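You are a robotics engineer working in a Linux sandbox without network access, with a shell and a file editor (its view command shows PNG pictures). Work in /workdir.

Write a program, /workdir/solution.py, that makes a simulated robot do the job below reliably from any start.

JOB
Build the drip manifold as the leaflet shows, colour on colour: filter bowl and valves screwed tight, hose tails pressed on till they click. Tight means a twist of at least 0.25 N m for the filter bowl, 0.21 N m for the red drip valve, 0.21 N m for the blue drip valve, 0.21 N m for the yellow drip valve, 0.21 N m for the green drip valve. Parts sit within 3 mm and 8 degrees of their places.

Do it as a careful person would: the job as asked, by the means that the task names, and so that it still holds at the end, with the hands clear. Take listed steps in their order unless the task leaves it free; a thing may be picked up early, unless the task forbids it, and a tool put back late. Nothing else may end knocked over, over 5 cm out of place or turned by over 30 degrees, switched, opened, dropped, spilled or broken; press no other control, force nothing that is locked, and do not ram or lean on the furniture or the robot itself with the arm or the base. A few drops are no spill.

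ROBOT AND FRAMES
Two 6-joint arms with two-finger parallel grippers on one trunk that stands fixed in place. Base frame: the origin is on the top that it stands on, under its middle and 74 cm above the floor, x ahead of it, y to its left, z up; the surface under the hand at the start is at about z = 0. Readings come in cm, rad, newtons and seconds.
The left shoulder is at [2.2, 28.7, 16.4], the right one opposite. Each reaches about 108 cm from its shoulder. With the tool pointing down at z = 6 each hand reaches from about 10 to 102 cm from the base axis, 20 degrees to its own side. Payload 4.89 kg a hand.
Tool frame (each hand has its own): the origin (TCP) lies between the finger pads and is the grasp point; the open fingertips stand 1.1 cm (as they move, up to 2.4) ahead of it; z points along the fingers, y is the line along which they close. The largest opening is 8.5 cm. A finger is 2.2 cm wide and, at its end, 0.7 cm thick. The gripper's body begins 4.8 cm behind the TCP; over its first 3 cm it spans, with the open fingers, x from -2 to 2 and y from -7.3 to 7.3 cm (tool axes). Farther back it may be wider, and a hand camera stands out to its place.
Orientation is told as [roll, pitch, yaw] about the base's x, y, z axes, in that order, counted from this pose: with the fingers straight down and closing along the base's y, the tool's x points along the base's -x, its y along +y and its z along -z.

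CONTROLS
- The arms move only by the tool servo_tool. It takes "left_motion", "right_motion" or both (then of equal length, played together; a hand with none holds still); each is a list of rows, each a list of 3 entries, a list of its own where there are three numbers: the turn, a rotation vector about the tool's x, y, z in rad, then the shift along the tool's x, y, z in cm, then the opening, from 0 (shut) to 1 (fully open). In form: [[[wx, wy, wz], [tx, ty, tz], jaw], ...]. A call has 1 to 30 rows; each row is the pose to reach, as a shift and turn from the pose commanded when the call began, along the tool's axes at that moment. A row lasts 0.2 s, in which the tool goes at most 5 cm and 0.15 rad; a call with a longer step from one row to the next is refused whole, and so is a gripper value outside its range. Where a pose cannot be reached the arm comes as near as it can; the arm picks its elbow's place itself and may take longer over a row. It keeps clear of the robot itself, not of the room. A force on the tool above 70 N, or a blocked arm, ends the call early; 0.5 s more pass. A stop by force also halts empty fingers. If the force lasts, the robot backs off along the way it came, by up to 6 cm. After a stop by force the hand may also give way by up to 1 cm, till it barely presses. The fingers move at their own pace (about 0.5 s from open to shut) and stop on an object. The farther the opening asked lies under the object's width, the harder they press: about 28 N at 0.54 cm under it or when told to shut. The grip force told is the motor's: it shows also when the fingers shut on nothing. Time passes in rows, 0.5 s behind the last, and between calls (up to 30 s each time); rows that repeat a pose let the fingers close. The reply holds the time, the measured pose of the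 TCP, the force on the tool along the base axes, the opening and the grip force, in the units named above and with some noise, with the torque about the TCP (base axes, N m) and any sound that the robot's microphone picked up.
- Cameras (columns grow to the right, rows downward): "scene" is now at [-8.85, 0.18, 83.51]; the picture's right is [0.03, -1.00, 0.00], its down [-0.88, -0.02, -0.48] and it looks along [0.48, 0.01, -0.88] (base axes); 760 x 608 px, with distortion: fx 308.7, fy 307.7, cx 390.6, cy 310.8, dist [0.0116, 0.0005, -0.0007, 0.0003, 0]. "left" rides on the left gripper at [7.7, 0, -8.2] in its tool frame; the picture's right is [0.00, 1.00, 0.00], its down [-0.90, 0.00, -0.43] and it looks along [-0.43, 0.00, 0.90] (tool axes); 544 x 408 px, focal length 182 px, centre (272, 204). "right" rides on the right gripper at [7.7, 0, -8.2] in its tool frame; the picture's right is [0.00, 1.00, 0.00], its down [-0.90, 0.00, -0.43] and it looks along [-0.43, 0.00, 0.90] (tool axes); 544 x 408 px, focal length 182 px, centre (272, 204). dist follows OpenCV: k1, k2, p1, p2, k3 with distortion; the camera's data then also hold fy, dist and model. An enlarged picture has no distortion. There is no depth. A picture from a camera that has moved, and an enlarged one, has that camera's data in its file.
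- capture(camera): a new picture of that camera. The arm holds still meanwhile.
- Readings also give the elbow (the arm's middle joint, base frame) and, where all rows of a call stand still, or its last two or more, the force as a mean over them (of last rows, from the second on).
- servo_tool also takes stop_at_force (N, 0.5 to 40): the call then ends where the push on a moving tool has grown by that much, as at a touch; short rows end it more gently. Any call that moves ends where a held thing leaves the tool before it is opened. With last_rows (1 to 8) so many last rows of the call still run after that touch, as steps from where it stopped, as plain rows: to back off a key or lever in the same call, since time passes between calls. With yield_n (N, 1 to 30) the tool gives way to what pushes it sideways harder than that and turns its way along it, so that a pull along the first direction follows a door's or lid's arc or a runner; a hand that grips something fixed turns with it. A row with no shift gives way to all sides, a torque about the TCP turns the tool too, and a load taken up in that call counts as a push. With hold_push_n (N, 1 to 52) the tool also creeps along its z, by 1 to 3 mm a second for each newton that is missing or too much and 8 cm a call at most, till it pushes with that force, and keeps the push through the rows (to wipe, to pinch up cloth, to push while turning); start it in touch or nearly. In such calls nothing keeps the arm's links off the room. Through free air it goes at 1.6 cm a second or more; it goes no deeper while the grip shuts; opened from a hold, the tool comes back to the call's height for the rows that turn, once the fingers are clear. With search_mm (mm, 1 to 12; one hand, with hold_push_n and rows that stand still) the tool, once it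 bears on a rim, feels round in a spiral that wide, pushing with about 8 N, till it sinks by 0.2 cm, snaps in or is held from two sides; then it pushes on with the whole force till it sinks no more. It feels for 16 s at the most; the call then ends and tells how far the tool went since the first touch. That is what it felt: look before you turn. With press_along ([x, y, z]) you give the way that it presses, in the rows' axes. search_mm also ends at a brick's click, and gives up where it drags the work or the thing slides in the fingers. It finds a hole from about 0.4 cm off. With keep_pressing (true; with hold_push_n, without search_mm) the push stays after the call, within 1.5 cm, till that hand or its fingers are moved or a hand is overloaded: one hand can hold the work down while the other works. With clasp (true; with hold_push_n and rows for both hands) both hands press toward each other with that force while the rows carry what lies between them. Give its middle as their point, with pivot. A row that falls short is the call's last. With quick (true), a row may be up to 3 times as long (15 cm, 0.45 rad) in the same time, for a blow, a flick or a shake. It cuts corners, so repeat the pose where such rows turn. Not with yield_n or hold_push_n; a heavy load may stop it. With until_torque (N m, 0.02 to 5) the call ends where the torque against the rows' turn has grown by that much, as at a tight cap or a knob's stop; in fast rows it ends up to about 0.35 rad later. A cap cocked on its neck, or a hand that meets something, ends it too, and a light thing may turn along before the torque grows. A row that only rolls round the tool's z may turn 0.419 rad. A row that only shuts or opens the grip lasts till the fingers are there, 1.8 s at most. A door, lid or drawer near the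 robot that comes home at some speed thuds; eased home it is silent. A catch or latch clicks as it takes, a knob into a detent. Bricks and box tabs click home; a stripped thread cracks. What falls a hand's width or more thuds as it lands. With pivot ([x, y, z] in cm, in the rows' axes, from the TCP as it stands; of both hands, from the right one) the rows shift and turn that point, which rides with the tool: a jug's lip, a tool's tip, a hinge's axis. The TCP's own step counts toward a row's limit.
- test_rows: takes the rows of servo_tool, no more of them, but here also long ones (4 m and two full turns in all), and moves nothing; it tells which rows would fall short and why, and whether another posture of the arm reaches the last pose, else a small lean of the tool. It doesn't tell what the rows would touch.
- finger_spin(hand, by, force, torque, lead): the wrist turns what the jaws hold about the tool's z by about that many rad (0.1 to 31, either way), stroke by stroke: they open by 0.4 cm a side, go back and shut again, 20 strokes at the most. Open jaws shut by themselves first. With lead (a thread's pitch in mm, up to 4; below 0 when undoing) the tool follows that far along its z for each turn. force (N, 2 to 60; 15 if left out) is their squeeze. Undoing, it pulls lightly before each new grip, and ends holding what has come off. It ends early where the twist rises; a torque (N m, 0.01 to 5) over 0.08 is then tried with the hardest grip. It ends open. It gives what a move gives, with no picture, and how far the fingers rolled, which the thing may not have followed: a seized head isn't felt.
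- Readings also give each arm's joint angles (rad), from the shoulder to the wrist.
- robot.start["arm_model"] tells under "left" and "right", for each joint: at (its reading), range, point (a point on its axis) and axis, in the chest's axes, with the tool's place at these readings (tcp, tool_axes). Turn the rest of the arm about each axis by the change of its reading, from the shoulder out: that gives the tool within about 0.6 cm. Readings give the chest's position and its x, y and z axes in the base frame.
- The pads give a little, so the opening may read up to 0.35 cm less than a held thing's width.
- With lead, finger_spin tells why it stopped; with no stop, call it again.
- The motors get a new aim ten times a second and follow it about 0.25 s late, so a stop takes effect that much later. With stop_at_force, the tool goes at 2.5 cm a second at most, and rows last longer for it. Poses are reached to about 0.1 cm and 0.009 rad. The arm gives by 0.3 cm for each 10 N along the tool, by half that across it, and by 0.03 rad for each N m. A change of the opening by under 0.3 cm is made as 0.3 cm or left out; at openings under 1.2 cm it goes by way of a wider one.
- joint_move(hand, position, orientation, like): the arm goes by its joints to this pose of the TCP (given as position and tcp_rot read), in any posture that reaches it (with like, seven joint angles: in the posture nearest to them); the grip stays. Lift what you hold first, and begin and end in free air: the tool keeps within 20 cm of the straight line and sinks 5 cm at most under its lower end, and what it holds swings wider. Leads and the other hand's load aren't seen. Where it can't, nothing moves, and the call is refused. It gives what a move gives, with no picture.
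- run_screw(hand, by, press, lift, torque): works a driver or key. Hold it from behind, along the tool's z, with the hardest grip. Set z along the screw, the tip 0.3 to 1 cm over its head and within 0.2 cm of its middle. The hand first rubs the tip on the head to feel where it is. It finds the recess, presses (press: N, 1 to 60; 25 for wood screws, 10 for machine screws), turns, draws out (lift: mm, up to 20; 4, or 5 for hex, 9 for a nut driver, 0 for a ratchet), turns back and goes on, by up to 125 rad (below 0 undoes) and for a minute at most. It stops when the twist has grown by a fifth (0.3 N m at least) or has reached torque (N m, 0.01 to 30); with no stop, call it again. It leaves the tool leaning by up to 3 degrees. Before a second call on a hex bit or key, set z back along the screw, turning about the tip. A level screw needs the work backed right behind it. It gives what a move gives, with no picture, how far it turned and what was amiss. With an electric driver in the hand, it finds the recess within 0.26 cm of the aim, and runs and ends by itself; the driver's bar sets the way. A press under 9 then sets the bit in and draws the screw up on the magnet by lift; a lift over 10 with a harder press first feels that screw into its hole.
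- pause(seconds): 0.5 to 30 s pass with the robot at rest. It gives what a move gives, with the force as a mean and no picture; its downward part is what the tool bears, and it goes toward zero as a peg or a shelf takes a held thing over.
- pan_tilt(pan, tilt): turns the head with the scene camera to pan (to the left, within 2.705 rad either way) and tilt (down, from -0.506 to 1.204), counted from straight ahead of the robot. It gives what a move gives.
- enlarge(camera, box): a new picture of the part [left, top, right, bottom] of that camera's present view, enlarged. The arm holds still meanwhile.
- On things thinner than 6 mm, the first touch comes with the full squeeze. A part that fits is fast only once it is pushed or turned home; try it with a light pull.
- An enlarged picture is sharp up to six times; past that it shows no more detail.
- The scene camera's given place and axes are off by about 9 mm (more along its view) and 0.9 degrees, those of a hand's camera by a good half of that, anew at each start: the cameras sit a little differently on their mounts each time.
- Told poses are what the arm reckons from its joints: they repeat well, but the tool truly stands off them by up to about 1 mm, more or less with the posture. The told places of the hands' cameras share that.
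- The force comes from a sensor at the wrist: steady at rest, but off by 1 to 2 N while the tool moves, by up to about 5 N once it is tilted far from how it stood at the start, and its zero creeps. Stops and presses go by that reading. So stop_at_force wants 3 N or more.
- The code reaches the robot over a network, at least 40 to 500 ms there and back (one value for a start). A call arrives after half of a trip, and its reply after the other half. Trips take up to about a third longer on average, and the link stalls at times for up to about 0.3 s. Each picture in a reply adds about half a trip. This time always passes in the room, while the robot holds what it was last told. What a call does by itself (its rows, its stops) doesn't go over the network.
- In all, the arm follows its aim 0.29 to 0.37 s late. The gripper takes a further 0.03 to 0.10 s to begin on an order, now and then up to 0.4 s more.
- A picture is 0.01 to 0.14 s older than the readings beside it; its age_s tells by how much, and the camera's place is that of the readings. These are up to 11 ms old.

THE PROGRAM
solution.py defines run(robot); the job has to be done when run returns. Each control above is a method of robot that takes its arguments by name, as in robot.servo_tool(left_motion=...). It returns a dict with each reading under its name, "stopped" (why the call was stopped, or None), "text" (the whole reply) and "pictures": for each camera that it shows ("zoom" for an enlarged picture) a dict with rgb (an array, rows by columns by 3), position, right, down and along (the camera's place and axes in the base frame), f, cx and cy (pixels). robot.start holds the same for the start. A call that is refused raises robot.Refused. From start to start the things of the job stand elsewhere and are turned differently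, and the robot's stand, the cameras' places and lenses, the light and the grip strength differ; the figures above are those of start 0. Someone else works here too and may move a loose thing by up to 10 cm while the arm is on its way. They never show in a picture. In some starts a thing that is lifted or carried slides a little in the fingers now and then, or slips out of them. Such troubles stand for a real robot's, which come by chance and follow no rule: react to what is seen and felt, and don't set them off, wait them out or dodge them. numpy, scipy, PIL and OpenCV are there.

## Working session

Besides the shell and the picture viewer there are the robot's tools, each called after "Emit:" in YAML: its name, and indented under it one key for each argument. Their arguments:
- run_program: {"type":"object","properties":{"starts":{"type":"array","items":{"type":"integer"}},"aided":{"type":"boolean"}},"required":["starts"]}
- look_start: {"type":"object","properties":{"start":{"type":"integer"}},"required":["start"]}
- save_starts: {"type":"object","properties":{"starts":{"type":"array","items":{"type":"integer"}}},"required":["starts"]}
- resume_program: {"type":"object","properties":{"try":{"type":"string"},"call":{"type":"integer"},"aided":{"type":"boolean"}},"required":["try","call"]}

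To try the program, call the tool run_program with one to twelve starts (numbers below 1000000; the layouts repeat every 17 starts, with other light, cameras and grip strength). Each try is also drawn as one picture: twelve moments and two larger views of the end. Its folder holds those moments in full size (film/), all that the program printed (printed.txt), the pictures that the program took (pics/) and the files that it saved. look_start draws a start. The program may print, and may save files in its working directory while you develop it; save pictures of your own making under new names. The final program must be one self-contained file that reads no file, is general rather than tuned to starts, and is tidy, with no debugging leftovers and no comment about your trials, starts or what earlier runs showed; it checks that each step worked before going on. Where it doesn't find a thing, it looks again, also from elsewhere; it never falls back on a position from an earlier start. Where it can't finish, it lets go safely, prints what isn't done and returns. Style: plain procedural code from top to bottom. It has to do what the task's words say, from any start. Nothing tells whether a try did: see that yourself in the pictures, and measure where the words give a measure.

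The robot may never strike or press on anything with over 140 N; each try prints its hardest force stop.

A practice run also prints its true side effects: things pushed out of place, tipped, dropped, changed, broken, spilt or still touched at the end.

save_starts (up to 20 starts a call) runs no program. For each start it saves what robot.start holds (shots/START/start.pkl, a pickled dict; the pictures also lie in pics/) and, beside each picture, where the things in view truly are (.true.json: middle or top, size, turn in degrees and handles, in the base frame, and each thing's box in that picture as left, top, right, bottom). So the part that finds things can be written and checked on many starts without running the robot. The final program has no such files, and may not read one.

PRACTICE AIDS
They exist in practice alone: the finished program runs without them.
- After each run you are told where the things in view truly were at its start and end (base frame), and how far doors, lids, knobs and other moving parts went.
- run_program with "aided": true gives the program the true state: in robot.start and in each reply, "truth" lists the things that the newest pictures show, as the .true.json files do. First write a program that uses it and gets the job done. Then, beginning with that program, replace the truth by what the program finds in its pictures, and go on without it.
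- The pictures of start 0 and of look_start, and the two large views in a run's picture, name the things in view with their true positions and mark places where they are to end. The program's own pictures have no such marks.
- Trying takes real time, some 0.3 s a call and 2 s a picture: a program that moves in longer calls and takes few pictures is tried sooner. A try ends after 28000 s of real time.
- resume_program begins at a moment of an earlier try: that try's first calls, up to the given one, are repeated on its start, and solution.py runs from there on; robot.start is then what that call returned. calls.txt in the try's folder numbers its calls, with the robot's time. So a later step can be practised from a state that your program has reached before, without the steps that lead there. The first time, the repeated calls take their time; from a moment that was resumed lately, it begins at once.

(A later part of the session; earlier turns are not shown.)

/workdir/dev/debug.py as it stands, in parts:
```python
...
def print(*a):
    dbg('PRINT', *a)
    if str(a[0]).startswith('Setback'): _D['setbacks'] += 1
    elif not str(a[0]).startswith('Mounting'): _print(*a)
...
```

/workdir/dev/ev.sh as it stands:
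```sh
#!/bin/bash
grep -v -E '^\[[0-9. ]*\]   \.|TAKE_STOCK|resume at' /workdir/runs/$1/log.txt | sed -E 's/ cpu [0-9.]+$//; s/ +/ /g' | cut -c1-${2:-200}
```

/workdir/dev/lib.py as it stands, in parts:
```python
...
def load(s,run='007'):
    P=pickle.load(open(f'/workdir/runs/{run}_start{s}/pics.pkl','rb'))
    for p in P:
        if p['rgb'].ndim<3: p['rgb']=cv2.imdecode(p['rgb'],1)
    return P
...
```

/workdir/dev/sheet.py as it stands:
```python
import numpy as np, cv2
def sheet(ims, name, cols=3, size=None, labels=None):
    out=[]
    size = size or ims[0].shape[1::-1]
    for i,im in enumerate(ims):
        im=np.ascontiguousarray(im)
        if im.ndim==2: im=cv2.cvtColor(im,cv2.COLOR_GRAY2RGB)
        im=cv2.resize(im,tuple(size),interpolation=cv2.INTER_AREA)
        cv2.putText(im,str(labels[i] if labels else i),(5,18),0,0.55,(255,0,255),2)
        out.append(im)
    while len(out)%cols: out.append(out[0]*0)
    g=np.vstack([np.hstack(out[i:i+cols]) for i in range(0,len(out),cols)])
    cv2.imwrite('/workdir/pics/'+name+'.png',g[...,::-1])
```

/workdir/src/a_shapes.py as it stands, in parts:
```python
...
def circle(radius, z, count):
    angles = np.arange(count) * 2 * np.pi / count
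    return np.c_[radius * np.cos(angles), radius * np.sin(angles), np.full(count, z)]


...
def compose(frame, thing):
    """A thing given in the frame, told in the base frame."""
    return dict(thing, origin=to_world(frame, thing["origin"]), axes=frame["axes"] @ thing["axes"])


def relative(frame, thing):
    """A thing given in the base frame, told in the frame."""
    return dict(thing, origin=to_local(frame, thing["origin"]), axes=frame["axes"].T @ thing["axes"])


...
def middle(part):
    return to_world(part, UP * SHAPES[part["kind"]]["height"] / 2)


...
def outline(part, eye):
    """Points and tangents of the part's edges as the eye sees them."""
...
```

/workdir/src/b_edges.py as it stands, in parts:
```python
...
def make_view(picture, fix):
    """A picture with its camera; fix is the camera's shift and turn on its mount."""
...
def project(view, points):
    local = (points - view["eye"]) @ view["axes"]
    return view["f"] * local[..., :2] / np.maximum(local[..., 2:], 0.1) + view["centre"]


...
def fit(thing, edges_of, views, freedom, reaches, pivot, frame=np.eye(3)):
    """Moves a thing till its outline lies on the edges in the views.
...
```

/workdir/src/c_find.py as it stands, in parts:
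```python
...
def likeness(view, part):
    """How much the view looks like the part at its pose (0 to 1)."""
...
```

```bash
cd /workdir && sed -n '/^\[261 /,/^\[305 /p' runs/017_start2/log.txt | cut -c1-230; cat dev/v.py
```

```text
[261 396.1]   .test reachable<cheapest_reachable<plan_grasp every row is in reach
[261 396.1] PLAN_GRASP slant 0 w 3.3 cost 0.0 at [36.84 31.02  3.56] lean [0. 0. 0.] twist -0.06 cpu 0.1
[262 398.6]   . travel<reach_round<pick l [36.87, 31.01, 12.56] [0.002, -0.002, 0.0] F [0.0, 0.6, -0.4] Tz 0.0 g 4.46 0.1 j6 -0.079
[263 399.7]   . reach_round<pick<fetch l [36.88, 31.03, 12.55] [0.002, -0.002, 0.0] F [0.2, 0.3, -0.5] Tz 0.0 g 4.46 0.0 j6 -0.08
[264 399.7]   .pic 51 look_at<reach_round<pick
[265 400.7]   . move<reach_round<pick l [36.88, 31.04, 10.59] [0.002, 0.002, 0.0] F [0.4, 0.4, 0.4] Tz 0.0 g 4.46 0.0 j6 -0.08
[266 403.9]   . move<reach_round<pick l [36.86, 31.01, 4.5] [0.002, 0.002, 0.0] F [0.6, 0.2, 0.7] Tz 0.02 g 4.46 0.1 j6 -0.08
[267 404.9]   . settle<reach_round<pick l [36.86, 31.01, 4.51] [0.002, 0.002, 0.0] F [0.6, 0.4, 0.7] Tz 0.0 g 4.46 0.0 j6 -0.08
[268 405.8]   . move<settle<reach_round l [36.94, 31.05, 4.6] [-0.007, -0.001, 0.0] F [0.5, 0.5, 0.1] Tz 0.0 g 4.46 0.0 j6 -0.087
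[269 406.9]   . settle<reach_round<pick l [36.93, 31.04, 4.58] [-0.007, -0.001, 0.0] F [0.2, 0.7, -0.1] Tz 0.01 g 4.46 0.0 j6 -0.087
[270 408.8]   . move<reach_round<pick l [36.87, 31.02, 3.59] [0.002, 0.002, 0.0] F [0.0, -0.1, 0.2] Tz 0.02 g 4.46 0.0 j6 -0.08
[271 410.5]   . set_gap<pick<fetch l [36.87, 31.02, 3.58] [0.0, 0.002, 0.0] F [-0.4, 0.2, 0.0] Tz 0.01 g 3.28 35.8 j6 -0.08
[272 412.0]   . move<pick<fetch l [36.85, 31.02, 6.59] [0.0, 0.002, 0.0] F [-0.1, 0.0, -0.9] Tz 0.01 g 3.28 35.4 j6 -0.08
[272 412.0] PICK inhand [-0.02 -0.    1.95] [ 0.  0. -1.] cpu 0.2
[273 412.0]   .test reachable<cheapest_reachable<plan_placing every row is in reach
[274 416.0]   . travel<put_on l [28.85, -8.02, 14.68] [0.002, 0.003, -1.558] F [-0.1, 0.3, 0.3] Tz 0.0 g 3.28 35.7 j6 -0.66
[275 417.1]   . check_board<put_on l [28.88, -7.99, 14.68] [0.002, 0.003, -1.557] F [0.1, 0.5, 0.4] Tz 0.01 g 3.28 35.8 j6 -0.66
[276 417.1]   .pic 52 check_board<put_on
[276 417.1] CHECK_BOARD [32.07  1.97  0.  ] yaw 0.60 TRUE [32.0, 2.0, 4.0] -89.0 support 0.96 cpu 0.1
[277 417.1]   .pic 53 look_at<check_grip<put_on
[277 417.1] CHECK_GRIP orange washer mid [28.9  -8.08 12.92] tilt 0.2 like 0.89 ERR [ 0.   -0.18 -0.28] ttilt 3 inhand [-0.09  0.02  1.94] [ 0.01  0.   -1.  ] best 0.89 cpu 0.0
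[278 418.4]   . move<put_on l [28.69, -7.91, 13.34] [0.002, 0.003, -1.557] F [-0.2, 0.1, 0.3] Tz 0.01 g 3.28 35.9 j6 -0.658
[279 420.3]   . move<lower_onto<put_on l [28.76, -7.89, 10.41] [0.0, 0.014, -1.566] F [-0.7, 0.3, -0.4] Tz 0.01 g 3.28 35.3 j6 -0.665
[280 421.4]   . settle<lower_onto<put_on l [28.76, -7.89, 10.43] [0.0, 0.012, -1.566] F [-0.7, 0.2, -0.1] Tz 0.01 g 3.28 35.8 j6 -0.665
[281 423.9]   . move<lower_onto<put_on l [28.79, -7.96, 9.41] [0.002, 0.011, -1.566] F [-1.0, -1.2, 0.1] Tz 0.01 g 3.28 35.7 j6 -0.667 stopped in row 10 (left hand): the force on the tool changed by as much as was asked; the comma
[282 425.8]   . move<put_on l [28.77, -7.82, 14.9] [0.002, 0.01, -1.557] F [0.2, 0.2, -0.4] Tz -0.01 g 3.28 35.4 j6 -0.658
[283 425.8]   .test reachable<cheapest_reachable<plan_placing every row is in reach
[284 427.8]   . travel<put_on l [28.77, -7.91, 14.74] [0.0, 0.003, -1.042] F [-0.4, -0.1, -0.2] Tz -0.01 g 3.28 36.1 j6 -0.145
[285 428.9]   . check_board<put_on l [28.77, -7.91, 14.74] [0.0, 0.003, -1.042] F [-0.4, 0.2, -0.2] Tz 0.0 g 3.28 35.1 j6 -0.147
[286 428.9]   .pic 54 check_board<put_on
[286 428.9] CHECK_BOARD [32.08  1.99  0.  ] yaw 0.57 TRUE [32.0, 2.0, 4.0] -89.0 support 0.97 cpu 0.1
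[287 428.9]   .pic 55 look_at<check_grip<put_on
[287 428.9] CHECK_GRIP orange washer mid [28.86 -8.   12.98] tilt 0.6 like 0.89 ERR [ 0.16 -0.2  -0.22] ttilt 3 inhand [-0.13  0.04  1.94] [ 0.01  0.   -1.  ] best 0.89 cpu 0.0
[288 430.1]   . move<put_on l [28.66, -7.89, 13.38] [0.004, 0.012, -1.033] F [0.0, 0.3, -0.1] Tz 0.01 g 3.28 35.6 j6 -0.134
[289 432.0]   . move<lower_onto<put_on l [28.69, -7.84, 10.39] [0.004, 0.012, -1.033] F [-0.2, 0.2, -0.5] Tz 0.01 g 3.28 35.6 j6 -0.134
[290 433.1]   . settle<lower_onto<put_on l [28.69, -7.83, 10.39] [0.004, 0.012, -1.033] F [-0.7, -0.1, -0.3] Tz 0.01 g 3.28 35.8 j6 -0.134
[291 435.5]   . move<lower_onto<put_on l [28.76, -7.91, 9.46] [0.004, 0.009, -1.033] F [0.5, -0.6, -0.2] Tz 0.0 g 3.28 35.7 j6 -0.134 stopped in row 9 (left hand): the force on the tool changed by as much as was asked; the command
[292 437.4]   . move<put_on l [28.68, -7.85, 14.87] [0.009, 0.016, -1.042] F [-1.0, -0.1, -0.4] Tz -0.01 g 3.28 35.6 j6 -0.141
[293 437.4]   .test reachable<cheapest_reachable<plan_placing every row is in reach
[294 440.2]   . travel<put_on l [28.85, -7.89, 14.75] [-0.001, 0.01, -2.079] F [-0.5, -0.2, 0.2] Tz 0.01 g 3.28 35.9 j6 -1.18
[295 441.3]   . check_board<put_on l [28.85, -7.89, 14.75] [-0.001, 0.01, -2.077] F [-0.3, -0.1, -0.2] Tz 0.0 g 3.28 35.5 j6 -1.178
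[296 441.3]   .pic 56 check_board<put_on
[296 441.3] CHECK_BOARD [32.05  1.97  0.  ] yaw 0.63 TRUE [32.0, 2.0, 4.0] -89.0 support 0.95 cpu 0.1
[297 441.3]   .pic 57 look_at<check_grip<put_on
[297 441.3] CHECK_GRIP orange washer mid [28.85 -7.98 12.99] tilt 0.7 like 0.91 ERR [-0.05 -0.18 -0.31] ttilt 3 inhand [-0.1   0.04  1.94] [ 0.02  0.01 -1.  ] best 0.91 cpu 0.0
[298 442.6]   . move<put_on l [28.76, -7.91, 13.37] [0.005, 0.016, -2.086] F [-0.1, 0.0, 0.3] Tz 0.01 g 3.28 36.3 j6 -1.182
[299 444.5]   . move<lower_onto<put_on l [28.74, -7.87, 10.49] [0.009, 0.026, -2.086] F [-1.3, 0.2, 0.3] Tz 0.0 g 3.28 36.0 j6 -1.176
[300 445.6]   . settle<lower_onto<put_on l [28.74, -7.86, 10.49] [0.009, 0.026, -2.086] F [-1.0, 0.2, 0.6] Tz 0.01 g 3.28 36.1 j6 -1.176
[301 446.5]   . move<settle<lower_onto l [28.75, -7.86, 10.36] [0.0, 0.023, -2.085] F [-0.6, 0.3, 0.0] Tz 0.01 g 3.28 35.6 j6 -1.18
[302 447.6]   . settle<lower_onto<put_on l [28.75, -7.87, 10.37] [0.0, 0.023, -2.085] F [-0.5, 0.5, 0.1] Tz 0.0 g 3.28 36.0 j6 -1.18
[303 448.4]   . move<settle<lower_onto l [28.76, -7.86, 10.37] [0.005, 0.014, -2.086] F [-0.4, 0.2, 0.6] Tz 0.0 g 3.28 36.5 j6 -1.183
[304 451.0]   . move<lower_onto<put_on l [28.74, -7.99, 9.44] [0.005, 0.014, -2.086] F [-0.8, -0.4, 0.3] Tz 0.02 g 3.28 35.8 j6 -1.182 stopped in row 10 (left hand): the force on the tool changed by as much as was asked; the comma
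[305 452.9]   . move<put_on l [28.77, -7.88, 14.84] [0.005, 0.016, -2.086] F [-0.1, 0.1, -0.8] Tz -0.01 g 3.28 35.9 j6 -1.183
# usage: v.py run start idx idx ... -> pics/a.png
from lib import *
run,s=sys.argv[1:3]; P=load(s,run); idx=[int(i) for i in sys.argv[3:]]
n=len(idx); cols=1 if n==1 else 2 if n<=4 else 3
sheet([P[i]['rgb'] for i in idx],'a',cols,(1200//cols,900//cols) if n>1 else (800,600),[f"{i} {P[i]['tag'][:30]}" for i in idx])
```

```bash
cd /workdir && python3 dev/v.py 017 2 53 55 57 71
```

```text
(no output)
```

View /workdir/pics/a.png

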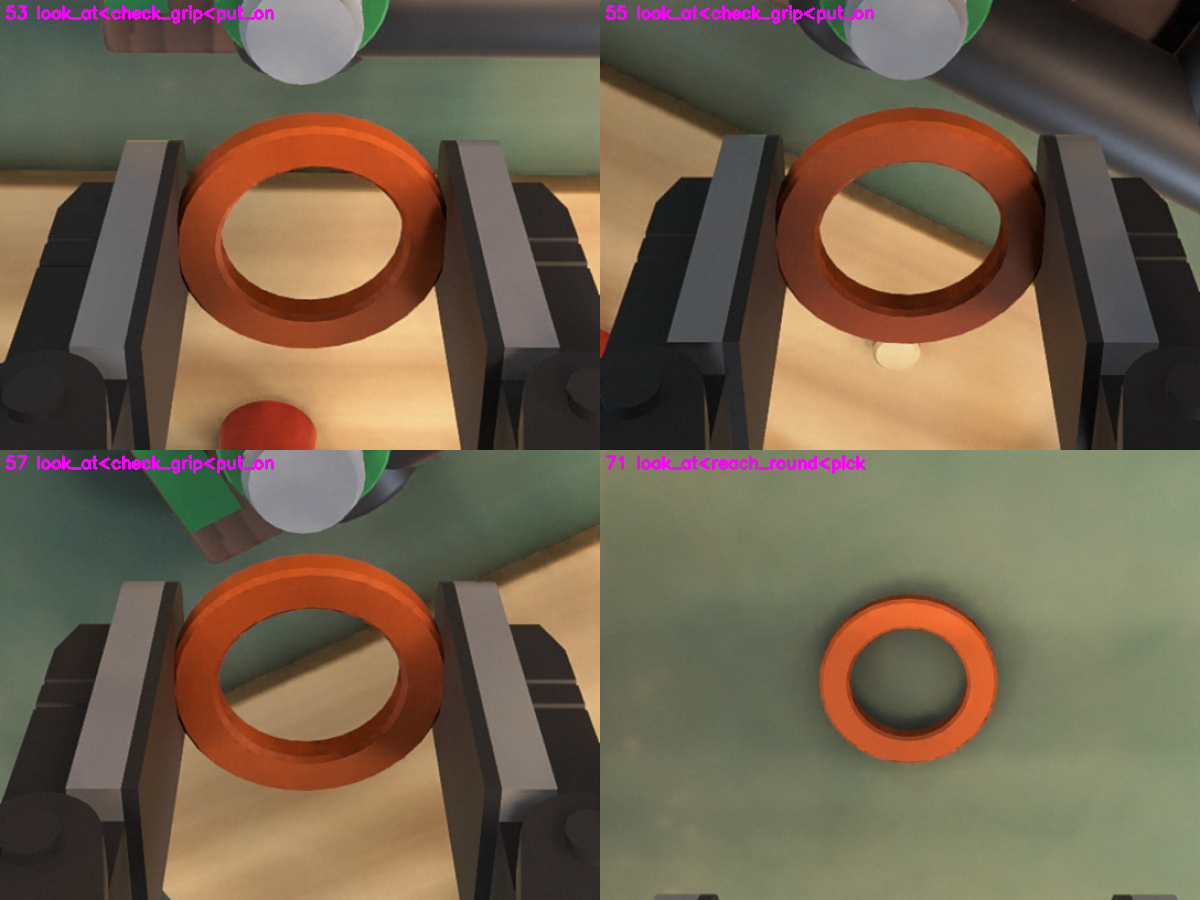

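```bash
cd /workdir && for s in 0 14; do echo == $s; dev/ev.sh 017_start$s 200 | sed -n '/Mounting the orange washer/,$p' | grep -v -E 'CHECK_BOARD|LOOK_AT|PICK' ; done
```

```text
== 0
[239 406.0] PRINT Mounting the orange washer.
[245 415.0] LOCATE orange washer mid [36.87 23.5 1.95] tilt 0.0 like 0.86 ERR [ 0.07 -0. 0.05] ttilt 0
[246 415.0] PLAN_GRASP slant 0 w 3.3 cost 0.0 at [36.87 23.5 3.7 ] lean [0. 0. 0.] twist -0.08
[263 438.6] CHECK_GRIP orange washer mid [28.95 -7.54 13.01] tilt 0.4 like 0.82 ERR [ 0.05 0.06 -0.09] ttilt 4 inhand [0.03 0.01 1.94] [ 0. -0. -1.] best 0.82
[272 452.2] HEIGHT_ON_PLACE orange washer mid [29.12 -7.63 6.26] tilt 0.0 like -1.00 ERR [ 0.02 0.07 -0.14] ttilt 0 z 6.08 exp 6.24 best 0.93
[272 452.2] PRINT Mounting the orange washer.
[278 461.6] LOCATE orange washer mid [29.82 23.52 1.88] tilt 0.0 like 0.85 ERR [ 0.02 0.02 -0.02] ttilt 0
[279 461.6] PLAN_GRASP slant 0 w 3.3 cost 0.0 at [29.82 23.52 3.63] lean [ 0. -0. 0.] twist -0.04
[296 485.5] CHECK_GRIP orange washer mid [29.28 -1.15 13.07] tilt 0.6 like 0.83 ERR [-0.02 -0.15 -0.23] ttilt 3 inhand [-0.15 0.01 1.96] [ 0. 0.01 -1. ] best 0.83
[309 502.5] CHECK_GRIP orange washer mid [29.27 -1.1 13.12] tilt 0.6 like 0.85 ERR [ 0.07 -0.1 -0.28] ttilt 3 inhand [-0.17 0.02 1.95] [ 0.01 0.01 -1. ] best 0.85
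[322 519.9] CHECK_GRIP orange washer mid [29.2 -0.97 12.99] tilt 0.2 like 0.89 ERR [-0.1 -0.07 -0.31] ttilt 3 inhand [-0.12 0.02 1.96] [ 0.02 0.01 -1. ] best 0.89
[327 529.7] PRINT Setback: it does not go onto its place
[329 531.4] CHECK_GRIP orange washer mid [29.15 -1.03 13.07] tilt 0.4 like 0.85 ERR [-0.05 -0.13 -0.33] ttilt 4 inhand [-0.13 0. 1.98] [ 0.02 0.01 -1. ] best 0.85
[330 531.4] PLAN_SET_DOWN at [58.87 33. 2.32] lean [0. 0. 0.] part tilt 0.02
[341 553.1] LOCATE orange washer mid [58.86 32.99 0.36] tilt 0.0 like 0.90 ERR [ 0.06 -0.01 0.16] ttilt 0
[342 553.1] PLAN_GRASP slant 0 w 3.3 cost 0.0 at [58.86 32.99 2.11] lean [0. 0. 0.] twist -0.07
[359 577.6] CHECK_GRIP orange washer mid [29.28 -1.09 13.15] tilt 0.7 like 0.85 ERR [ 0.08 0.01 -0.05] ttilt 2 inhand [0.07 0.02 2.16] [-0.01 -0. -1. ] best 0.85
[368 590.9] HEIGHT_ON_PLACE orange washer mid [29.19 -1.06 6.23] tilt 0.0 like -1.00 ERR [ 0.09 -0.06 -0.17] ttilt 0 z 6.05 exp 6.24 best 0.86
[368 590.9] PRINT Mounting the orange washer.
[374 599.6] LOCATE orange washer mid [36.83 31. 1.89] tilt 0.0 like 0.85 ERR [ 0.03 -0. -0.01] ttilt 0
[375 599.6] PLAN_GRASP slant 0 w 3.3 cost 0.0 at [36.83 31. 3.64] lean [0. 0. 0.] twist -0.06
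[392 623.5] CHECK_GRIP orange washer mid [29.41 5.63 13.06] tilt 0.7 like 0.83 ERR [ 0.11 0.13 -0.24] ttilt 4 inhand [-0.15 -0.01 1.9 ] [ 0. -0. -1.] best 0.83
[405 640.1] CHECK_GRIP orange washer mid [29.3 5.49 13.06] tilt 0.4 like 0.84 ERR [ 0.2 0.09 -0.24] ttilt 4 inhand [-0.16 -0.01 1.91] [ 0. -0. -1.] best 0.84
[418 656.6] CHECK_GRIP orange washer mid [29.25 5.52 13.02] tilt 0.2 like 0.84 ERR [ 0.25 0.02 -0.28] ttilt 4 inhand [-0.17 -0.02 1.91] [ 0.01 0. -1. ] best 0.84
[426 669.8] PRINT Setback: it does not go onto its place
[428 671.5] CHECK_GRIP orange washer mid [29.23 5.58 13.05] tilt 0.5 like 0.86 ERR [ 0.23 -0.02 -0.25] ttilt 3 inhand [-0.14 -0.01 1.92] [ 0.01 0.01 -1. ] best 0.86
[429 671.5] PLAN_SET_DOWN at [58.91 33.11 2.31] lean [0. 0. 0.] part tilt 0.01
[440 692.5] LOCATE orange washer mid [58.93 33.15 0.21] tilt 0.0 like 0.89 ERR [0.13 0.05 0.01] ttilt 0
[441 692.5] PLAN_GRASP slant 0 w 3.3 cost 0.1 at [58.93 33.15 1.96] lean [0. 0. 0.] twist -0.60
[459 718.2] CHECK_GRIP orange washer mid [29.41 5.54 12.94] tilt 0.3 like 0.84 ERR [ 0.11 0.14 -0.16] ttilt 2 inhand [-0.1 -0.02 2.29] [-0. -0. -1.] best 0.84
[470 734.1] HEIGHT_ON_PLACE orange washer mid [29.26 5.56 6.2 ] tilt 0.0 like -1.00 ERR [ 0.06 0.06 -0.2 ] ttilt 0 z 6.02 exp 6.24 best 0.91
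[470 734.1] PRINT Mounting the orange washer.
[476 742.9] LOCATE orange washer mid [29.83 31. 1.86] tilt 0.0 like 0.85 ERR [ 0.03 -0. -0.04] ttilt 0
[477 742.9] PLAN_GRASP slant 0 w 3.3 cost 0.6 at [29.83 31. 3.61] lean [0. 0. 0.] twist -0.07
[494 767.1] CHECK_GRIP orange washer mid [29.38 12.26 13.07] tilt 0.4 like 0.80 ERR [-0.02 0.16 -0.23] ttilt 3 inhand [-0.1 -0.03 1.96] [ 0.01 0. -1. ] best 0.80
[504 781.8] CHECK_GRIP orange washer mid [29.43 12.21 13.07] tilt 0.4 like 0.83 ERR [ 0.13 0.11 -0.23] ttilt 3 inhand [-0.13 -0.02 1.97] [ 0.01 0. -1. ] best 0.83
[516 797.5] CHECK_GRIP orange washer mid [29.31 12.1 13.03] tilt 0.5 like 0.88 ERR [ 0.21 -0. -0.27] ttilt 3 inhand [-0.17 -0.01 1.98] [ 0.02 0. -1. ] best 0.88
[524 810.6] PRINT Setback: it does not go onto its place
[526 812.3] CHECK_GRIP orange washer mid [29.26 12.17 13.11] tilt 0.1 like 0.91 ERR [ 0.16 -0.03 -0.29] ttilt 2 inhand [-0.14 -0.01 1.98] [ 0.02 0.01 -1. ] best 0.91
[527 812.3] PLAN_SET_DOWN at [58.93 35.87 2.31] lean [0. 0. 0.] part tilt 0.02
[538 833.2] LOCATE orange washer mid [58.93 35.88 0.28] tilt 0.0 like 0.92 ERR [ 0.03 -0.02 0.08] ttilt 0
[539 833.2] PLAN_GRASP slant 0 w 3.3 cost 0.1 at [58.93 35.88 2.03] lean [ 0. -0. 0.] twist -0.65
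[554 855.0] CHECK_GRIP orange washer mid [29.44 11.98 12.81] tilt 0.3 like 0.83 ERR [ 0.04 -0.02 -0.09] ttilt 3 inhand [-0.02 0.02 2.25] [ 0. -0.01 -1. ] best 0.83
[566 872.0] HEIGHT_ON_PLACE orange washer mid [29.3 12.16 6.24] tilt 0.0 like -1.00 ERR [ 0. -0.04 -0.16] ttilt 0 z 6.06 exp 6.24 best 0.87
[566 872.0] PRINT Mounting the green valve.
[574 885.5] LOCATE green valve mid [ 46.01 -23.93 3.76] tilt 0.0 like 0.83 ERR [ 0.01 0.07 -0.04] ttilt 0
[575 885.5] PLAN_GRASP slant 0 w 3.2 cost 0.3 at [ 46.01 -23.93 4.13] lean [ 0. -0. 0.] twist 1.44
[590 911.4] CHECK_GRIP green valve mid [29.04 -7.52 15.78] tilt 0.3 like 0.66 ERR [ 0.04 0.08 -0.02] ttilt 0 inhand [ 0.09 -0.01 3.26] [-0. 0. -1.] best 0.66
[603 932.7] HEIGHT_ON_PLACE green valve mid [29.02 -7.68 10.02] tilt 0.0 like -1.00 ERR [0.02 0.12 0.02] ttilt 0 z 7.12 exp 7.1 best 0.93
[642 1008.7] HEIGHT_ON_PLACE green valve mid [28.88 -7.89 9.5 ] tilt 0.0 like -1.00 ERR [-0.02 0.21 0. ] ttilt 0 z 6.60 exp 6.6 best 0.89
[642 1008.7] PRINT Mounting the yellow valve.
[648 1018.0] LOCATE yellow valve mid [ 35.76 -33.78 3.79] tilt 0.0 like 0.80 ERR [ 0.06 0.12 -0.01] ttilt 0
[649 1018.0] PLAN_GRASP slant 0 w 3.2 cost 0.0 at [ 35.76 -33.78 4.16] lean [ 0. -0. 0.] twist 0.42
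[666 1042.5] CHECK_GRIP yellow valve mid [29.01 -1.28 15.59] tilt 0.4 like 0.70 ERR [ 0.01 0.02 -0.01] ttilt 1 inhand [ 0.06 -0.03 3.3 ] [ 0. 0.01 -1. ] best 0.70
[675 1055.0] HEIGHT_ON_PLACE yellow valve mid [28.93 -1.31 10. ] tilt 0.0 like -1.00 ERR [-0.07 -0.01 -0. ] ttilt 0 z 7.10 exp 7.1 best 0.92
[710 1126.2] HEIGHT_ON_PLACE yellow valve mid [28.95 -1.47 9.5 ] tilt 0.0 like -1.00 ERR [-0.05 0.03 -0. ] ttilt 0 z 6.60 exp 6.6 best 0.87
[710 1126.2] PRINT Mounting the blue valve.
[834 1304.9] PRINT Setback: it is nowhere to be seen
[955 1479.7] PRINT Setback: it is nowhere to be seen
[1076 1655.1] PRINT Setback: it is nowhere to be seen
== 14
[247 369.5] PRINT Mounting the orange washer.
[253 378.1] LOCATE orange washer mid [36.85 33.47 1.93] tilt 0.0 like 0.83 ERR [ 0.05 -0.03 0.03] ttilt 0
[254 378.1] PLAN_GRASP slant 0 w 3.3 cost 0.0 at [36.85 33.47 3.68] lean [ 0. -0. 0.] twist 0.12
[268 397.2] CHECK_GRIP orange washer mid [29.19 1.93 13.19] tilt 0.1 like 0.66 ERR [-0.01 -0.17 -0.11] ttilt 7 inhand [-0.17 0.01 1.88] [-0.01 0. -1. ] best 0.71
[277 409.7] HEIGHT_ON_PLACE orange washer mid [29.02 2.17 6.19] tilt 0.0 like -1.00 ERR [ 0.02 -0.13 -0.21] ttilt 0 z 6.01 exp 6.24 best 0.94
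[277 409.7] PRINT Mounting the orange washer.
[283 418.6] LOCATE orange washer mid [29.81 41.02 2.03] tilt 0.0 like 0.75 ERR [0.01 0.02 0.13] ttilt 0
[284 418.6] PLAN_GRASP slant 0.17 w 3.3 cost 0.8 at [30.06 41.16 3.76] lean [-0.08 0.15 0. ] twist 0.00
[301 442.8] CHECK_GRIP orange washer mid [29.04 8.69 13. ] tilt 0.4 like 0.73 ERR [-0.06 -0.11 -0. ] ttilt 4 inhand [-0.15 0.02 2.02] [ 0.16 -0.01 -0.99] best 0.81
[310 455.4] HEIGHT_ON_PLACE orange washer mid [28.94 8.77 6.36] tilt 0.0 like -1.00 ERR [-0.06 -0.13 -0.04] ttilt 0 z 6.18 exp 6.24 best 0.93
[310 455.4] PRINT Mounting the orange washer.
[316 464.3] LOCATE orange washer mid [29.82 33.49 1.98] tilt 0.0 like 0.77 ERR [ 0.02 -0.01 0.08] ttilt 0
[317 464.3] PLAN_GRASP slant 0.17 w 3.3 cost 0.8 at [30.1 33.56 3.7 ] lean [-0.04 0.16 0. ] twist 0.07
[335 490.4] CHECK_GRIP orange washer mid [28.79 15.37 13.1 ] tilt 0.3 like 0.71 ERR [-0.11 -0.03 -0.2 ] ttilt 2 inhand [-0.15 0.03 1.9 ] [ 0.17 0. -0.98] best 0.73
[345 502.7] CHECK_GRIP orange washer mid [28.88 15.29 13.05] tilt 0.5 like 0.86 ERR [-0.12 -0.11 -0.15] ttilt 2 inhand [-0.19 0.06 1.89] [ 0.18 -0. -0.98] best 0.86
[355 515.0] CHECK_GRIP orange washer mid [28.93 15.29 13.03] tilt 0.5 like 0.81 ERR [ 0.03 -0.21 -0.17] ttilt 2 inhand [-0.21 0.09 1.88] [ 0.18 -0. -0.98] best 0.81
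[360 523.9] PRINT Setback: it does not go onto its place
[362 525.5] CHECK_GRIP orange washer mid [28.92 15.28 13.02] tilt 0.4 like 0.86 ERR [ 0.02 -0.22 -0.18] ttilt 2 inhand [-0.23 0.09 1.9 ] [ 0.19 -0. -0.98] best 0.86
[363 525.5] PLAN_SET_DOWN at [58.8 48.08 2.32] lean [0. 0. 0.] part tilt 0.19
[374 545.0] LOCATE orange washer mid [58.81 47.98 0.28] tilt 0.0 like 0.79 ERR [ 0.01 -0.12 0.08] ttilt 0
[375 545.0] PLAN_GRASP slant 0 w 3.3 cost 0.1 at [58.81 47.98 2.03] lean [0. 0. 0.] twist -0.88
[392 568.5] CHECK_GRIP orange washer mid [28.96 15.46 13.16] tilt 0.2 like 0.77 ERR [-0.04 0.06 -0.24] ttilt 5 inhand [-0.02 0.01 2.24] [ 0. -0. -1.] best 0.77
[405 585.4] CHECK_GRIP orange washer mid [29.02 15.31 13.1 ] tilt 0.5 like 0.76 ERR [ 0.22 -0.19 -0.3 ] ttilt 6 inhand [-0.24 0.02 2.24] [-0.01 -0.01 -1. ] best 0.76
[415 598.4] CHECK_GRIP orange washer mid [28.91 15.32 13.02] tilt 0.4 like 0.75 ERR [ 0.21 0.12 -0.38] ttilt 5 inhand [-0.18 0.03 2.25] [-0.01 -0.01 -1. ] best 0.75
[420 607.4] PRINT Setback: it does not go onto its place
[422 609.0] CHECK_GRIP orange washer mid [28.92 15.48 13.02] tilt 0.7 like 0.76 ERR [ 0.22 0.18 -0.38] ttilt 5 inhand [-0.18 0.03 2.26] [-0.02 -0.01 -1. ] best 0.76
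[423 609.0] PLAN_SET_DOWN at [59.03 47.81 2.31] lean [0. 0. 0.] part tilt 0.02
[434 630.0] LOCATE orange washer mid [59.19 47.69 0.32] tilt 0.0 like 0.85 ERR [-0.01 -0.11 0.12] ttilt 0
[435 630.0] PLAN_GRASP slant 0 w 3.3 cost 0.1 at [59.19 47.69 2.07] lean [0. 0. 0.] twist 1.22
[452 654.8] CHECK_GRIP orange washer mid [28.87 15.3 12.93] tilt 0.5 like 0.81 ERR [-0.03 0. 0.03] ttilt 0 inhand [ 0.06 -0. 2.25] [-0.01 0. -1. ] best 0.81
[463 669.5] HEIGHT_ON_PLACE orange washer mid [28.87 15.42 6.5 ] tilt 0.0 like -1.00 ERR [-0.03 0.02 0.1 ] ttilt 0 z 6.32 exp 6.24 best 0.83
[463 669.5] PRINT Mounting the orange washer.
[469 677.3] LOCATE orange washer mid [36.83 41. 1.99] tilt 0.0 like 0.77 ERR [0.03 0. 0.09] ttilt 0
[470 677.3] PLAN_GRASP slant 0 w 3.3 cost 0.0 at [36.83 41. 3.74] lean [ 0. -0. 0.] twist -0.13
[484 697.2] CHECK_GRIP orange washer mid [28.77 21.91 13. ] tilt 1.2 like 0.76 ERR [ 0.07 -0.09 -0. ] ttilt 0 inhand [0.15 0.02 1.97] [-0.02 0. -1. ] best 0.76
[496 712.7] HEIGHT_ON_PLACE orange washer mid [28.76 21.97 6.26] tilt 0.0 like -1.00 ERR [-0.04 -0.13 -0.14] ttilt 0 z 6.08 exp 6.24 best 0.87
[496 712.7] PRINT Mounting the green valve.
[504 725.8] LOCATE green valve mid [ 30.82 -26.91 3.8 ] tilt 0.0 like 0.82 ERR [ 0.22 -0.01 0. ] ttilt 0
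[505 725.8] PLAN_GRASP slant 0 w 3.2 cost 0.0 at [ 30.82 -26.91 4.17] lean [ 0. -0. 0.] twist 0.43
[519 746.6] CHECK_GRIP green valve mid [29.22 2.11 15.88] tilt 0.2 like 0.83 ERR [ 0.12 -0.09 -0.02] ttilt 0 inhand [0.08 0.05 3.3 ] [ 0. 0. -1.] best 0.83
[528 758.1] HEIGHT_ON_PLACE green valve mid [29.09 2.26 10.01] tilt 0.0 like -1.00 ERR [ 0.09 -0.14 0.01] ttilt 0 z 7.11 exp 7.1 best 0.93
[567 829.8] HEIGHT_ON_PLACE green valve mid [29.08 1.99 9.59] tilt 0.0 like -1.00 ERR [ 0.08 -0.11 0.09] ttilt 0 z 6.69 exp 6.6 best 0.86
[567 829.8] PRINT Mounting the yellow valve.
[573 838.3] LOCATE yellow valve mid [ 41.87 -30.53 3.76] tilt 0.0 like 0.87 ERR [ 0.17 0.07 -0.04] ttilt 0
[574 838.3] PLAN_GRASP slant 0 w 3.2 cost 0.1 at [ 41.87 -30.53 4.13] lean [0. 0. 0.] twist 0.82
[591 862.9] CHECK_GRIP yellow valve mid [29.05 8.59 15.93] tilt 0.3 like 0.88 ERR [ 0.05 -0.11 -0.07] ttilt 1 inhand [-0.05 0.05 3.33] [ 0.01 -0. -1. ] best 0.88
[600 874.5] HEIGHT_ON_PLACE yellow valve mid [29.01 8.57 10.02] tilt 0.0 like -1.00 ERR [ 0.11 -0.13 0.02] ttilt 0 z 7.12 exp 7.1 best 0.93
[639 942.8] HEIGHT_ON_PLACE yellow valve mid [29.06 8.57 9.46] tilt 0.0 like -1.00 ERR [ 0.06 -0.03 -0.04] ttilt 0 z 6.56 exp 6.6 best 0.90
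[639 942.8] PRINT Mounting the blue valve.
[645 951.4] LOCATE blue valve mid [48.49 -8.95 3.73] tilt 0.0 like 0.83 ERR [ 0.09 -0.05 -0.07] ttilt 0
[646 951.4] PLAN_GRASP slant -0.17 w 3.2 cost 3.0 at [48.35 -9.2 4.08] lean [ 0.15 -0.08 0. ] twist 0.68
[660 971.7] CHECK_GRIP blue valve mid [29.07 15.25 15.71] tilt 0.5 like 0.05 ERR [ 0.07 -0.05 -0.09] ttilt 1 inhand [ 0.22 -0.06 3.25] [-0.17 -0.01 -0.99] best 0.05
[669 983.2] HEIGHT_ON_PLACE blue valve mid [28.9 15.12 10.01] tilt 0.0 like -1.00 ERR [ 0.1 -0.08 0.01] ttilt 0 z 7.11 exp 7.1 best 0.92
[712 1067.6] HEIGHT_ON_PLACE blue valve mid [29.28 14.94 9.52] tilt 0.0 like -1.00 ERR [ 0.08 -0.06 0.02] ttilt 0 z 6.62 exp 6.6 best 0.91
[712 1067.6] PRINT Mounting the red valve.
[718 1076.8] LOCATE red valve mid [ 45.74 -17.88 3.77] tilt 0.0 like 0.88 ERR [ 0.14 -0.08 -0.03] ttilt 0
[719 1076.8] PLAN_GRASP slant 0 w 3.2 cost 0.1 at [ 45.74 -17.88 4.14] lean [ 0. -0. 0.] twist -1.05
[734 1099.2] CHECK_GRIP red valve mid [29.21 21.43 15.95] tilt 0.6 like 0.81 ERR [ 0.01 0.13 -0.05] ttilt 1 inhand [ 0.06 -0.06 3.19] [ 0. 0. -1.] best 0.81
[745 1112.7] HEIGHT_ON_PLACE red valve mid [29.15 21.57 10. ] tilt 0.0 like -1.00 ERR [ 0.05 0.07 -0. ] ttilt 0 z 7.10 exp 7.1 best 0.89
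[784 1183.2] HEIGHT_ON_PLACE red valve mid [29.31 21.48 9.39] tilt 0.0 like -1.00 ERR [ 0.11 0.08 -0.11] ttilt 0 z 6.49 exp 6.6 best 0.90
[784 1183.2] PRINT Mounting the green tail.
[790 1192.9] LOCATE green tail mid [ 48.63 -28.07 3.4 ] tilt 0.0 like 0.91 ERR [ 0.13 0.03 -0. ] ttilt 0
[791 1192.9] PLAN_GRASP slant 0 w 2.88 cost 0.0 at [ 48.63 -28.07 4.2 ] lean [ 0. -0. 0.] twist -0.03
[805 1212.5] CHECK_GRIP green tail mid [29.64 1.6 19.92] tilt 0.6 like 0.78 ERR [ 0.04 -0.1 -0.18] ttilt 0 inhand [-0.02 0.03 3.24] [-0.01 0. -1. ] best 0.78
[815 1227.4] HEIGHT_ON_PLACE green tail mid [29.59 1.64 13.28] tilt 0.0 like -1.00 ERR [ 0.09 0.04 -0.02] ttilt 0 z 10.78 exp 10.8 best 0.86
[829 1243.8] HEIGHT_ON_PLACE green tail mid [29.59 1.65 13.14] tilt 0.0 like -1.00 ERR [ 0.09 -0.05 0.04] ttilt 0 z 10.64 exp 10.6 best 0.87
[829 1243.8] PRINT Mounting the yellow tail.
[835 1253.0] LOCATE yellow tail mid [39.48 -8.22 3.41] tilt 0.0 like 0.92 ERR [ 0.08 -0.02 0.01] ttilt 0
[836 1253.0] PLAN_GRASP slant 0 w 2.88 cost 0.0 at [39.48 -8.22 4.21] lean [0. 0. 0.] twist 0.27
[850 1274.2] CHECK_GRIP yellow tail mid [29.49 8.15 19.84] tilt 0.2 like 0.73 ERR [ 0.09 -0.05 -0.06] ttilt 1 inhand [-0.03 0.05 3.29] [ 0.01 -0.01 -1. ] best 0.73
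[859 1287.6] HEIGHT_ON_PLACE yellow tail mid [29.51 8.24 13.19] tilt 0.0 like -1.00 ERR [ 0.11 -0.06 -0.11] ttilt 0 z 10.69 exp 10.8 best 0.84
[870 1300.9] HEIGHT_ON_PLACE yellow tail mid [29.51 8.24 13.14] tilt 0.0 like -1.00 ERR [ 0.11 -0.06 0.04] ttilt 0 z 10.64 exp 10.6 best 0.87
[870 1300.9] PRINT Mounting the blue tail.
[876 1310.0] LOCATE blue tail mid [ 38.47 -20.84 3.39] tilt 0.0 like 0.80 ERR [ 0.07 -0.04 -0.01] ttilt 0
[877 1310.0] PLAN_GRASP slant 0 w 2.88 cost 0.0 at [ 38.47 -20.84 4.19] lean [0. 0. 0.] twist 0.02
[891 1329.1] CHECK_GRIP blue tail mid [29.43 14.68 19.98] tilt 0.5 like 0.66 ERR [ 0.03 -0.02 -0.02] ttilt 0 inhand [ 0.1 -0.04 3.22] [-0. -0. -1.] best 0.66
[903 1345.4] HEIGHT_ON_PLACE blue tail mid [29.4 14.87 13.21] tilt 0.0 like -1.00 ERR [ 0.1 0.07 -0.09] ttilt 0 z 10.71 exp 10.8 best 0.85
[914 1358.6] HEIGHT_ON_PLACE blue tail mid [29.41 14.88 13.15] tilt 0.0 like -1.00 ERR [ 0.11 -0.02 0.05] ttilt 0 z 10.65 exp 10.6 best 0.86
[914 1358.6] PRINT Mounting the red tail.
[920 1367.8] LOCATE red tail mid [ 31.84 -15.48 3.39] tilt 0.0 like 0.85 ERR [ 0.14 0.02 -0.01] ttilt 0
[921 1367.8] PLAN_GRASP slant 0 w 2.88 cost 0.0 at [ 31.84 -15.48 4.19] lean [ 0. -0. 0.] twist 0.08
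[937 1389.3] CHECK_GRIP red tail mid [29.39 21.44 19.81] tilt 0.3 like 0.54 ERR [0.09 0.04 0.01] ttilt 0 inhand [ 0.11 -0.06 3.31] [ 0. 0. -1.] best 0.54
[946 1402.4] HEIGHT_ON_PLACE red tail mid [29.34 21.5 13.37] tilt 0.0 like -1.00 ERR [ 0.14 -0. 0.07] ttilt 0 z 10.87 exp 10.8 best 0.86
[957 1415.7] HEIGHT_ON_PLACE red tail mid [29.34 21.48 13.15] tilt 0.0 like -1.00 ERR [ 0.14 -0.02 0.05] ttilt 0 z 10.65 exp 10.6 best 0.86
[962 1425.9] PRINT The manifold is built.
```

```bash
cd /workdir && cat dev/lib.py && cat > dev/t20.py <<'E'
from lib import *
P=load('2','017')
ims=[]
for i in (53,57,63,73):
    p=P[i]; print(i,p['tag'],p['rgb'].shape,p['f'])
    if p['held'] is None: continue
    v=make_view(p,p['fix']); part=compose(p['tool'],p['held'])
    t=min([t for t in p['truth'] if 'washer' in t['name']],key=lambda t:np.linalg.norm(middle(part)-t['centre']))
    print({k:t[k] for k in t if k!='box'})
    for fr in ([0.3,0.03,0.08,0.01,0.03,0.01],[1,1,1,0.3,0.3,0.01]):
        q=fit(part,outline,[v],fr,(0.3,0.2,0.15,0.1,0.1,0.05,0.05,0.05),middle(part),p['tool']['axes'])
        r=relative(p['tool'],q)
        print(np.round(r['origin'],2),np.round(r['axes'][:,2],3),round(likeness(v,q),2),np.round(middle(q)-t['centre'],2))
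        im=p['rgb'].copy()
        for x in project(v,outline(q,v['eye'])[0]): cv2.circle(im,tuple(np.int32(np.round(x))),1,(0,255,255),-1)
        ims.append(im)
sheet(ims[:4],'a',2,(700,525))
E
python3 dev/t20.py
```

```text
import sys,pickle,glob,time; sys.path.insert(0,'/workdir/dev')
from sheet import sheet
paint_maps=lambda rgb:None
for f in sorted(glob.glob('/workdir/src/[a-y]_*.py')): exec(compile(open(f).read(),f,'exec'))
np.set_printoptions(precision=3, suppress=True, linewidth=200)
STARTS=[18,19,21,22,23,25,26,27,29,30,32,33]
def load(s,run='007'):
    P=pickle.load(open(f'/workdir/runs/{run}_start{s}/pics.pkl','rb'))
    for p in P:
        if p['rgb'].ndim<3: p['rgb']=cv2.imdecode(p['rgb'],1)
    return P
S9=[34,35,36,37,39,40,42,43,46,47,49,50]
def truths(P):
    T={}
    for p in P:
        for t in p['truth'] or []: T[t['name']+(str(t['centre']) if 'washer' in t['name'] else '')]=t
    return list(T.values())
def kc(n):
    k=[k for k in('screen','seal','bowl','washer','drip valve','tail') if k in n]
    if not k: return None,None
    k=k[0].split()[-1]; return k,(n.split()[0] if k in('valve','tail') else {'screen':'white','bowl':'black'}.get(k,'orange'))
def draw(v,X,im=None,col=(0,255,255),k=2):
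    if im is None: im=cv2.resize(np.clip(v['rgb'],0,255).astype(np.uint8),None,fx=k,fy=k,interpolation=cv2.INTER_CUBIC)
    for u in (project(v,X)+.5)*k-.5:
        if np.all(np.abs(u)<5000): cv2.circle(im,tuple(int(x) for x in np.round(u*8)),9,col,-1,cv2.LINE_AA,3)
    return im
53 look_at<check_grip<put_on (408, 544, 3) 951.6
{'name': 'valve washer', 'centre': [28.9, -7.9, 13.2], 'size': [3.3, 3.3, 0.4], 'yaw': -179.0, 'tilt': 3, 'foot_top_z': [12.9, 13.4]}
[-0.11  0.02  1.96] [ 0.003  0.002 -1.   ] 0.89 [ 0.   -0.19 -0.3 ]
[-0.03  0.04  1.88] [-0.004  0.052 -0.999] 0.92 [ 0.04 -0.11 -0.22]
57 look_at<check_grip<put_on (408, 544, 3) 953.4
{'name': 'valve washer', 'centre': [28.9, -7.8, 13.3], 'size': [3.3, 3.3, 0.4], 'yaw': 151.0, 'tilt': 3, 'foot_top_z': [13.0, 13.5]}
[-0.1   0.04  1.95] [ 0.018  0.006 -1.   ] 0.9 [-0.06 -0.18 -0.32]
[-0.09  0.04  1.95] [ 0.026  0.048 -0.998] 0.94 [-0.04 -0.18 -0.32]
63 look_at<check_grip<put_on (408, 544, 3) 979.9
{'name': 'valve washer', 'centre': [28.6, -7.9, 13.3], 'size': [3.3, 3.3, 0.4], 'yaw': -119.0, 'tilt': 3, 'foot_top_z': [12.9, 13.6]}
[-0.16  0.02  2.41] [ 0.003 -0.001 -1.   ] 0.84 [ 0.24 -0.1  -0.31]
[-0.06  0.04  2.32] [-0.007  0.062 -0.998] 0.93 [ 0.17 -0.02 -0.22]
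73 look_at<check_grip<put_on (408, 544, 3) 977.3
{'name': 'valve washer', 'centre': [28.8, -7.9, 13.2], 'size': [3.3, 3.3, 0.4], 'yaw': -179.0, 'tilt': 6, 'foot_top_z': [12.8, 13.6]}
[-0.1   0.02  2.43] [ 0.004  0.003 -1.   ] 0.67 [ 0.02 -0.23 -0.42]
[0.06 0.1  2.16] [-0.007 -0.099 -0.995] 0.94 [ 0.07 -0.07 -0.15]
```

```bash
cd /workdir && grep -E 'TAKE_STOCK' runs/017_start0/log.txt | sed -n '1p;12,24p' | cut -c1-200; sed -n '/^\[710 /,/^\[740 /p' runs/017_start0/log.txt | grep -E 'pic|travel' | cut -c1-130
```

```text
[64 99.9] TAKE_STOCK wsc0.85 ose0.94 bbo0.95 owa0.96 owa0.94 owa0.93 owa0.91 gva0.90 yva0.95 bva0.85 rva0.86 gta0.84 yta0.93 bta0.93 rta0.93 cpu 4.8
[538 833.2] TAKE_STOCK gva0.90 yva0.95 bva0.76 rva0.86 gta0.84 yta0.93 bta0.93 rta0.93 owa0.92 cpu 0.0
[574 885.5] TAKE_STOCK gva0.83 yva0.95 bva0.76 rva0.86 gta0.86 yta0.94 bta0.93 rta0.89 cpu 0.1
[648 1018.0] TAKE_STOCK yva0.80 bva0.76 rva0.86 gta0.86 yta0.87 bta0.90 rta0.89 cpu 0.1
[716 1135.1] TAKE_STOCK bva0.00 rva0.86 gta0.86 yta0.87 bta0.90 rta0.89 cpu 0.5
[728 1151.4] TAKE_STOCK bva0.00 rva0.86 gta0.86 yta0.87 bta0.90 rta0.89 cpu 1.3
[766 1204.2] TAKE_STOCK bva0.00 rva0.85 gta0.83 yta0.95 bta0.91 rta0.94 cpu 9.0
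[828 1293.8] TAKE_STOCK bva0.84 rva0.89 gta0.86 yta0.89 bta0.93 rta0.89 cpu 0.8
[834 1304.9] TAKE_STOCK bva0.00 rva0.89 gta0.86 yta0.89 bta0.93 rta0.89 cpu 0.7
[849 1325.5] TAKE_STOCK bva0.00 rva0.89 gta0.86 yta0.89 bta0.93 rta0.89 cpu 1.6
[887 1379.1] TAKE_STOCK bva0.00 rva0.86 gta0.84 yta0.94 bta0.93 rta0.94 cpu 9.4
[949 1468.8] TAKE_STOCK bva0.83 rva0.88 gta0.87 yta0.90 bta0.92 rta0.91 cpu 0.8
[955 1479.7] TAKE_STOCK bva0.00 rva0.88 gta0.87 yta0.90 bta0.92 rta0.91 cpu 0.8
[970 1500.6] TAKE_STOCK bva0.00 rva0.88 gta0.87 yta0.90 bta0.92 rta0.91 cpu 1.9
[710 1126.2]   .pic 121 look_at<height_on_place
[711 1130.2]   . travel<view_from<locate r [47.64, 6.1, 13.97] [0.002, 0.002, -0.002] F [-1.0, 0.5, 0.3] Tz -0.02 g 8.51 0.0 j6 0.
[713 1131.4]   .pic 122 view_from<locate<fetch
[714 1133.8]   . travel<view_from<locate r [47.58, 22.02, 13.91] [0.0, 0.002, 0.0] F [-0.4, -0.1, 0.6] Tz -0.02 g 8.51 0.0 j6 0.81
[716 1135.1]   .pic 123 view_from<locate<fetch
[717 1138.7]   . travel<view_from<search r [55.53, 5.21, 26.05] [-0.004, -0.001, 0.0] F [-0.8, 0.9, 0.0] Tz -0.02 g 8.51 0.1 j6 0.
[719 1139.9]   .pic 124 view_from<search<locate
[720 1142.5]   . travel<view_from<search r [55.55, 23.25, 26.04] [0.0, -0.002, 0.0] F [-0.5, 0.2, 0.5] Tz -0.01 g 8.51 0.1 j6 0.75
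[722 1143.8]   .pic 125 view_from<search<locate
[723 1146.2]   . travel<view_from<search r [43.55, 23.12, 25.97] [0.0, -0.002, 0.0] F [-0.9, 0.6, 0.5] Tz -0.02 g 8.51 0.0 j6 0.86
[725 1147.4]   .pic 126 view_from<search<locate
[726 1150.1]   . travel<view_from<search r [43.55, 5.2, 25.95] [0.002, -0.002, 0.0] F [-0.9, 0.9, 0.5] Tz -0.02 g 8.51 0.1 j6 0.67
[728 1151.4]   .pic 127 view_from<search<locate
[729 1157.3]   . travel<view_from<survey r [54.13, -51.02, 31.94] [0.002, -0.002, 0.0] F [-0.7, 1.1, 0.6] Tz -0.02 g 8.51 0.0 j6 -
[731 1158.5]   .pic 128 view_from<survey<search
[732 1161.3]   . travel<view_from<survey r [53.93, -30.97, 32.01] [0.002, 0.007, -0.002] F [-1.0, 0.2, 0.7] Tz -0.01 g 8.51 0.2 j6
[734 1162.6]   .pic 129 view_from<survey<search
[735 1165.4]   . travel<view_from<survey r [53.91, -9.99, 31.96] [0.0, 0.0, -0.002] F [-0.5, 0.0, 0.6] Tz -0.04 g 8.51 0.0 j6 0.35
[737 1166.6]   .pic 130 view_from<survey<search
[738 1169.0]   . travel<view_from<survey r [38.01, -10.05, 31.98] [-0.007, -0.005, 0.007] F [-0.5, 0.2, 0.1] Tz -0.02 g 8.51 0.3 j
[740 1170.2]   .pic 131 view_from<survey<search
```

```bash
cd /workdir && python3 dev/v.py 017 0 122 123 124 125 126 127
```

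```text
(no output)
```

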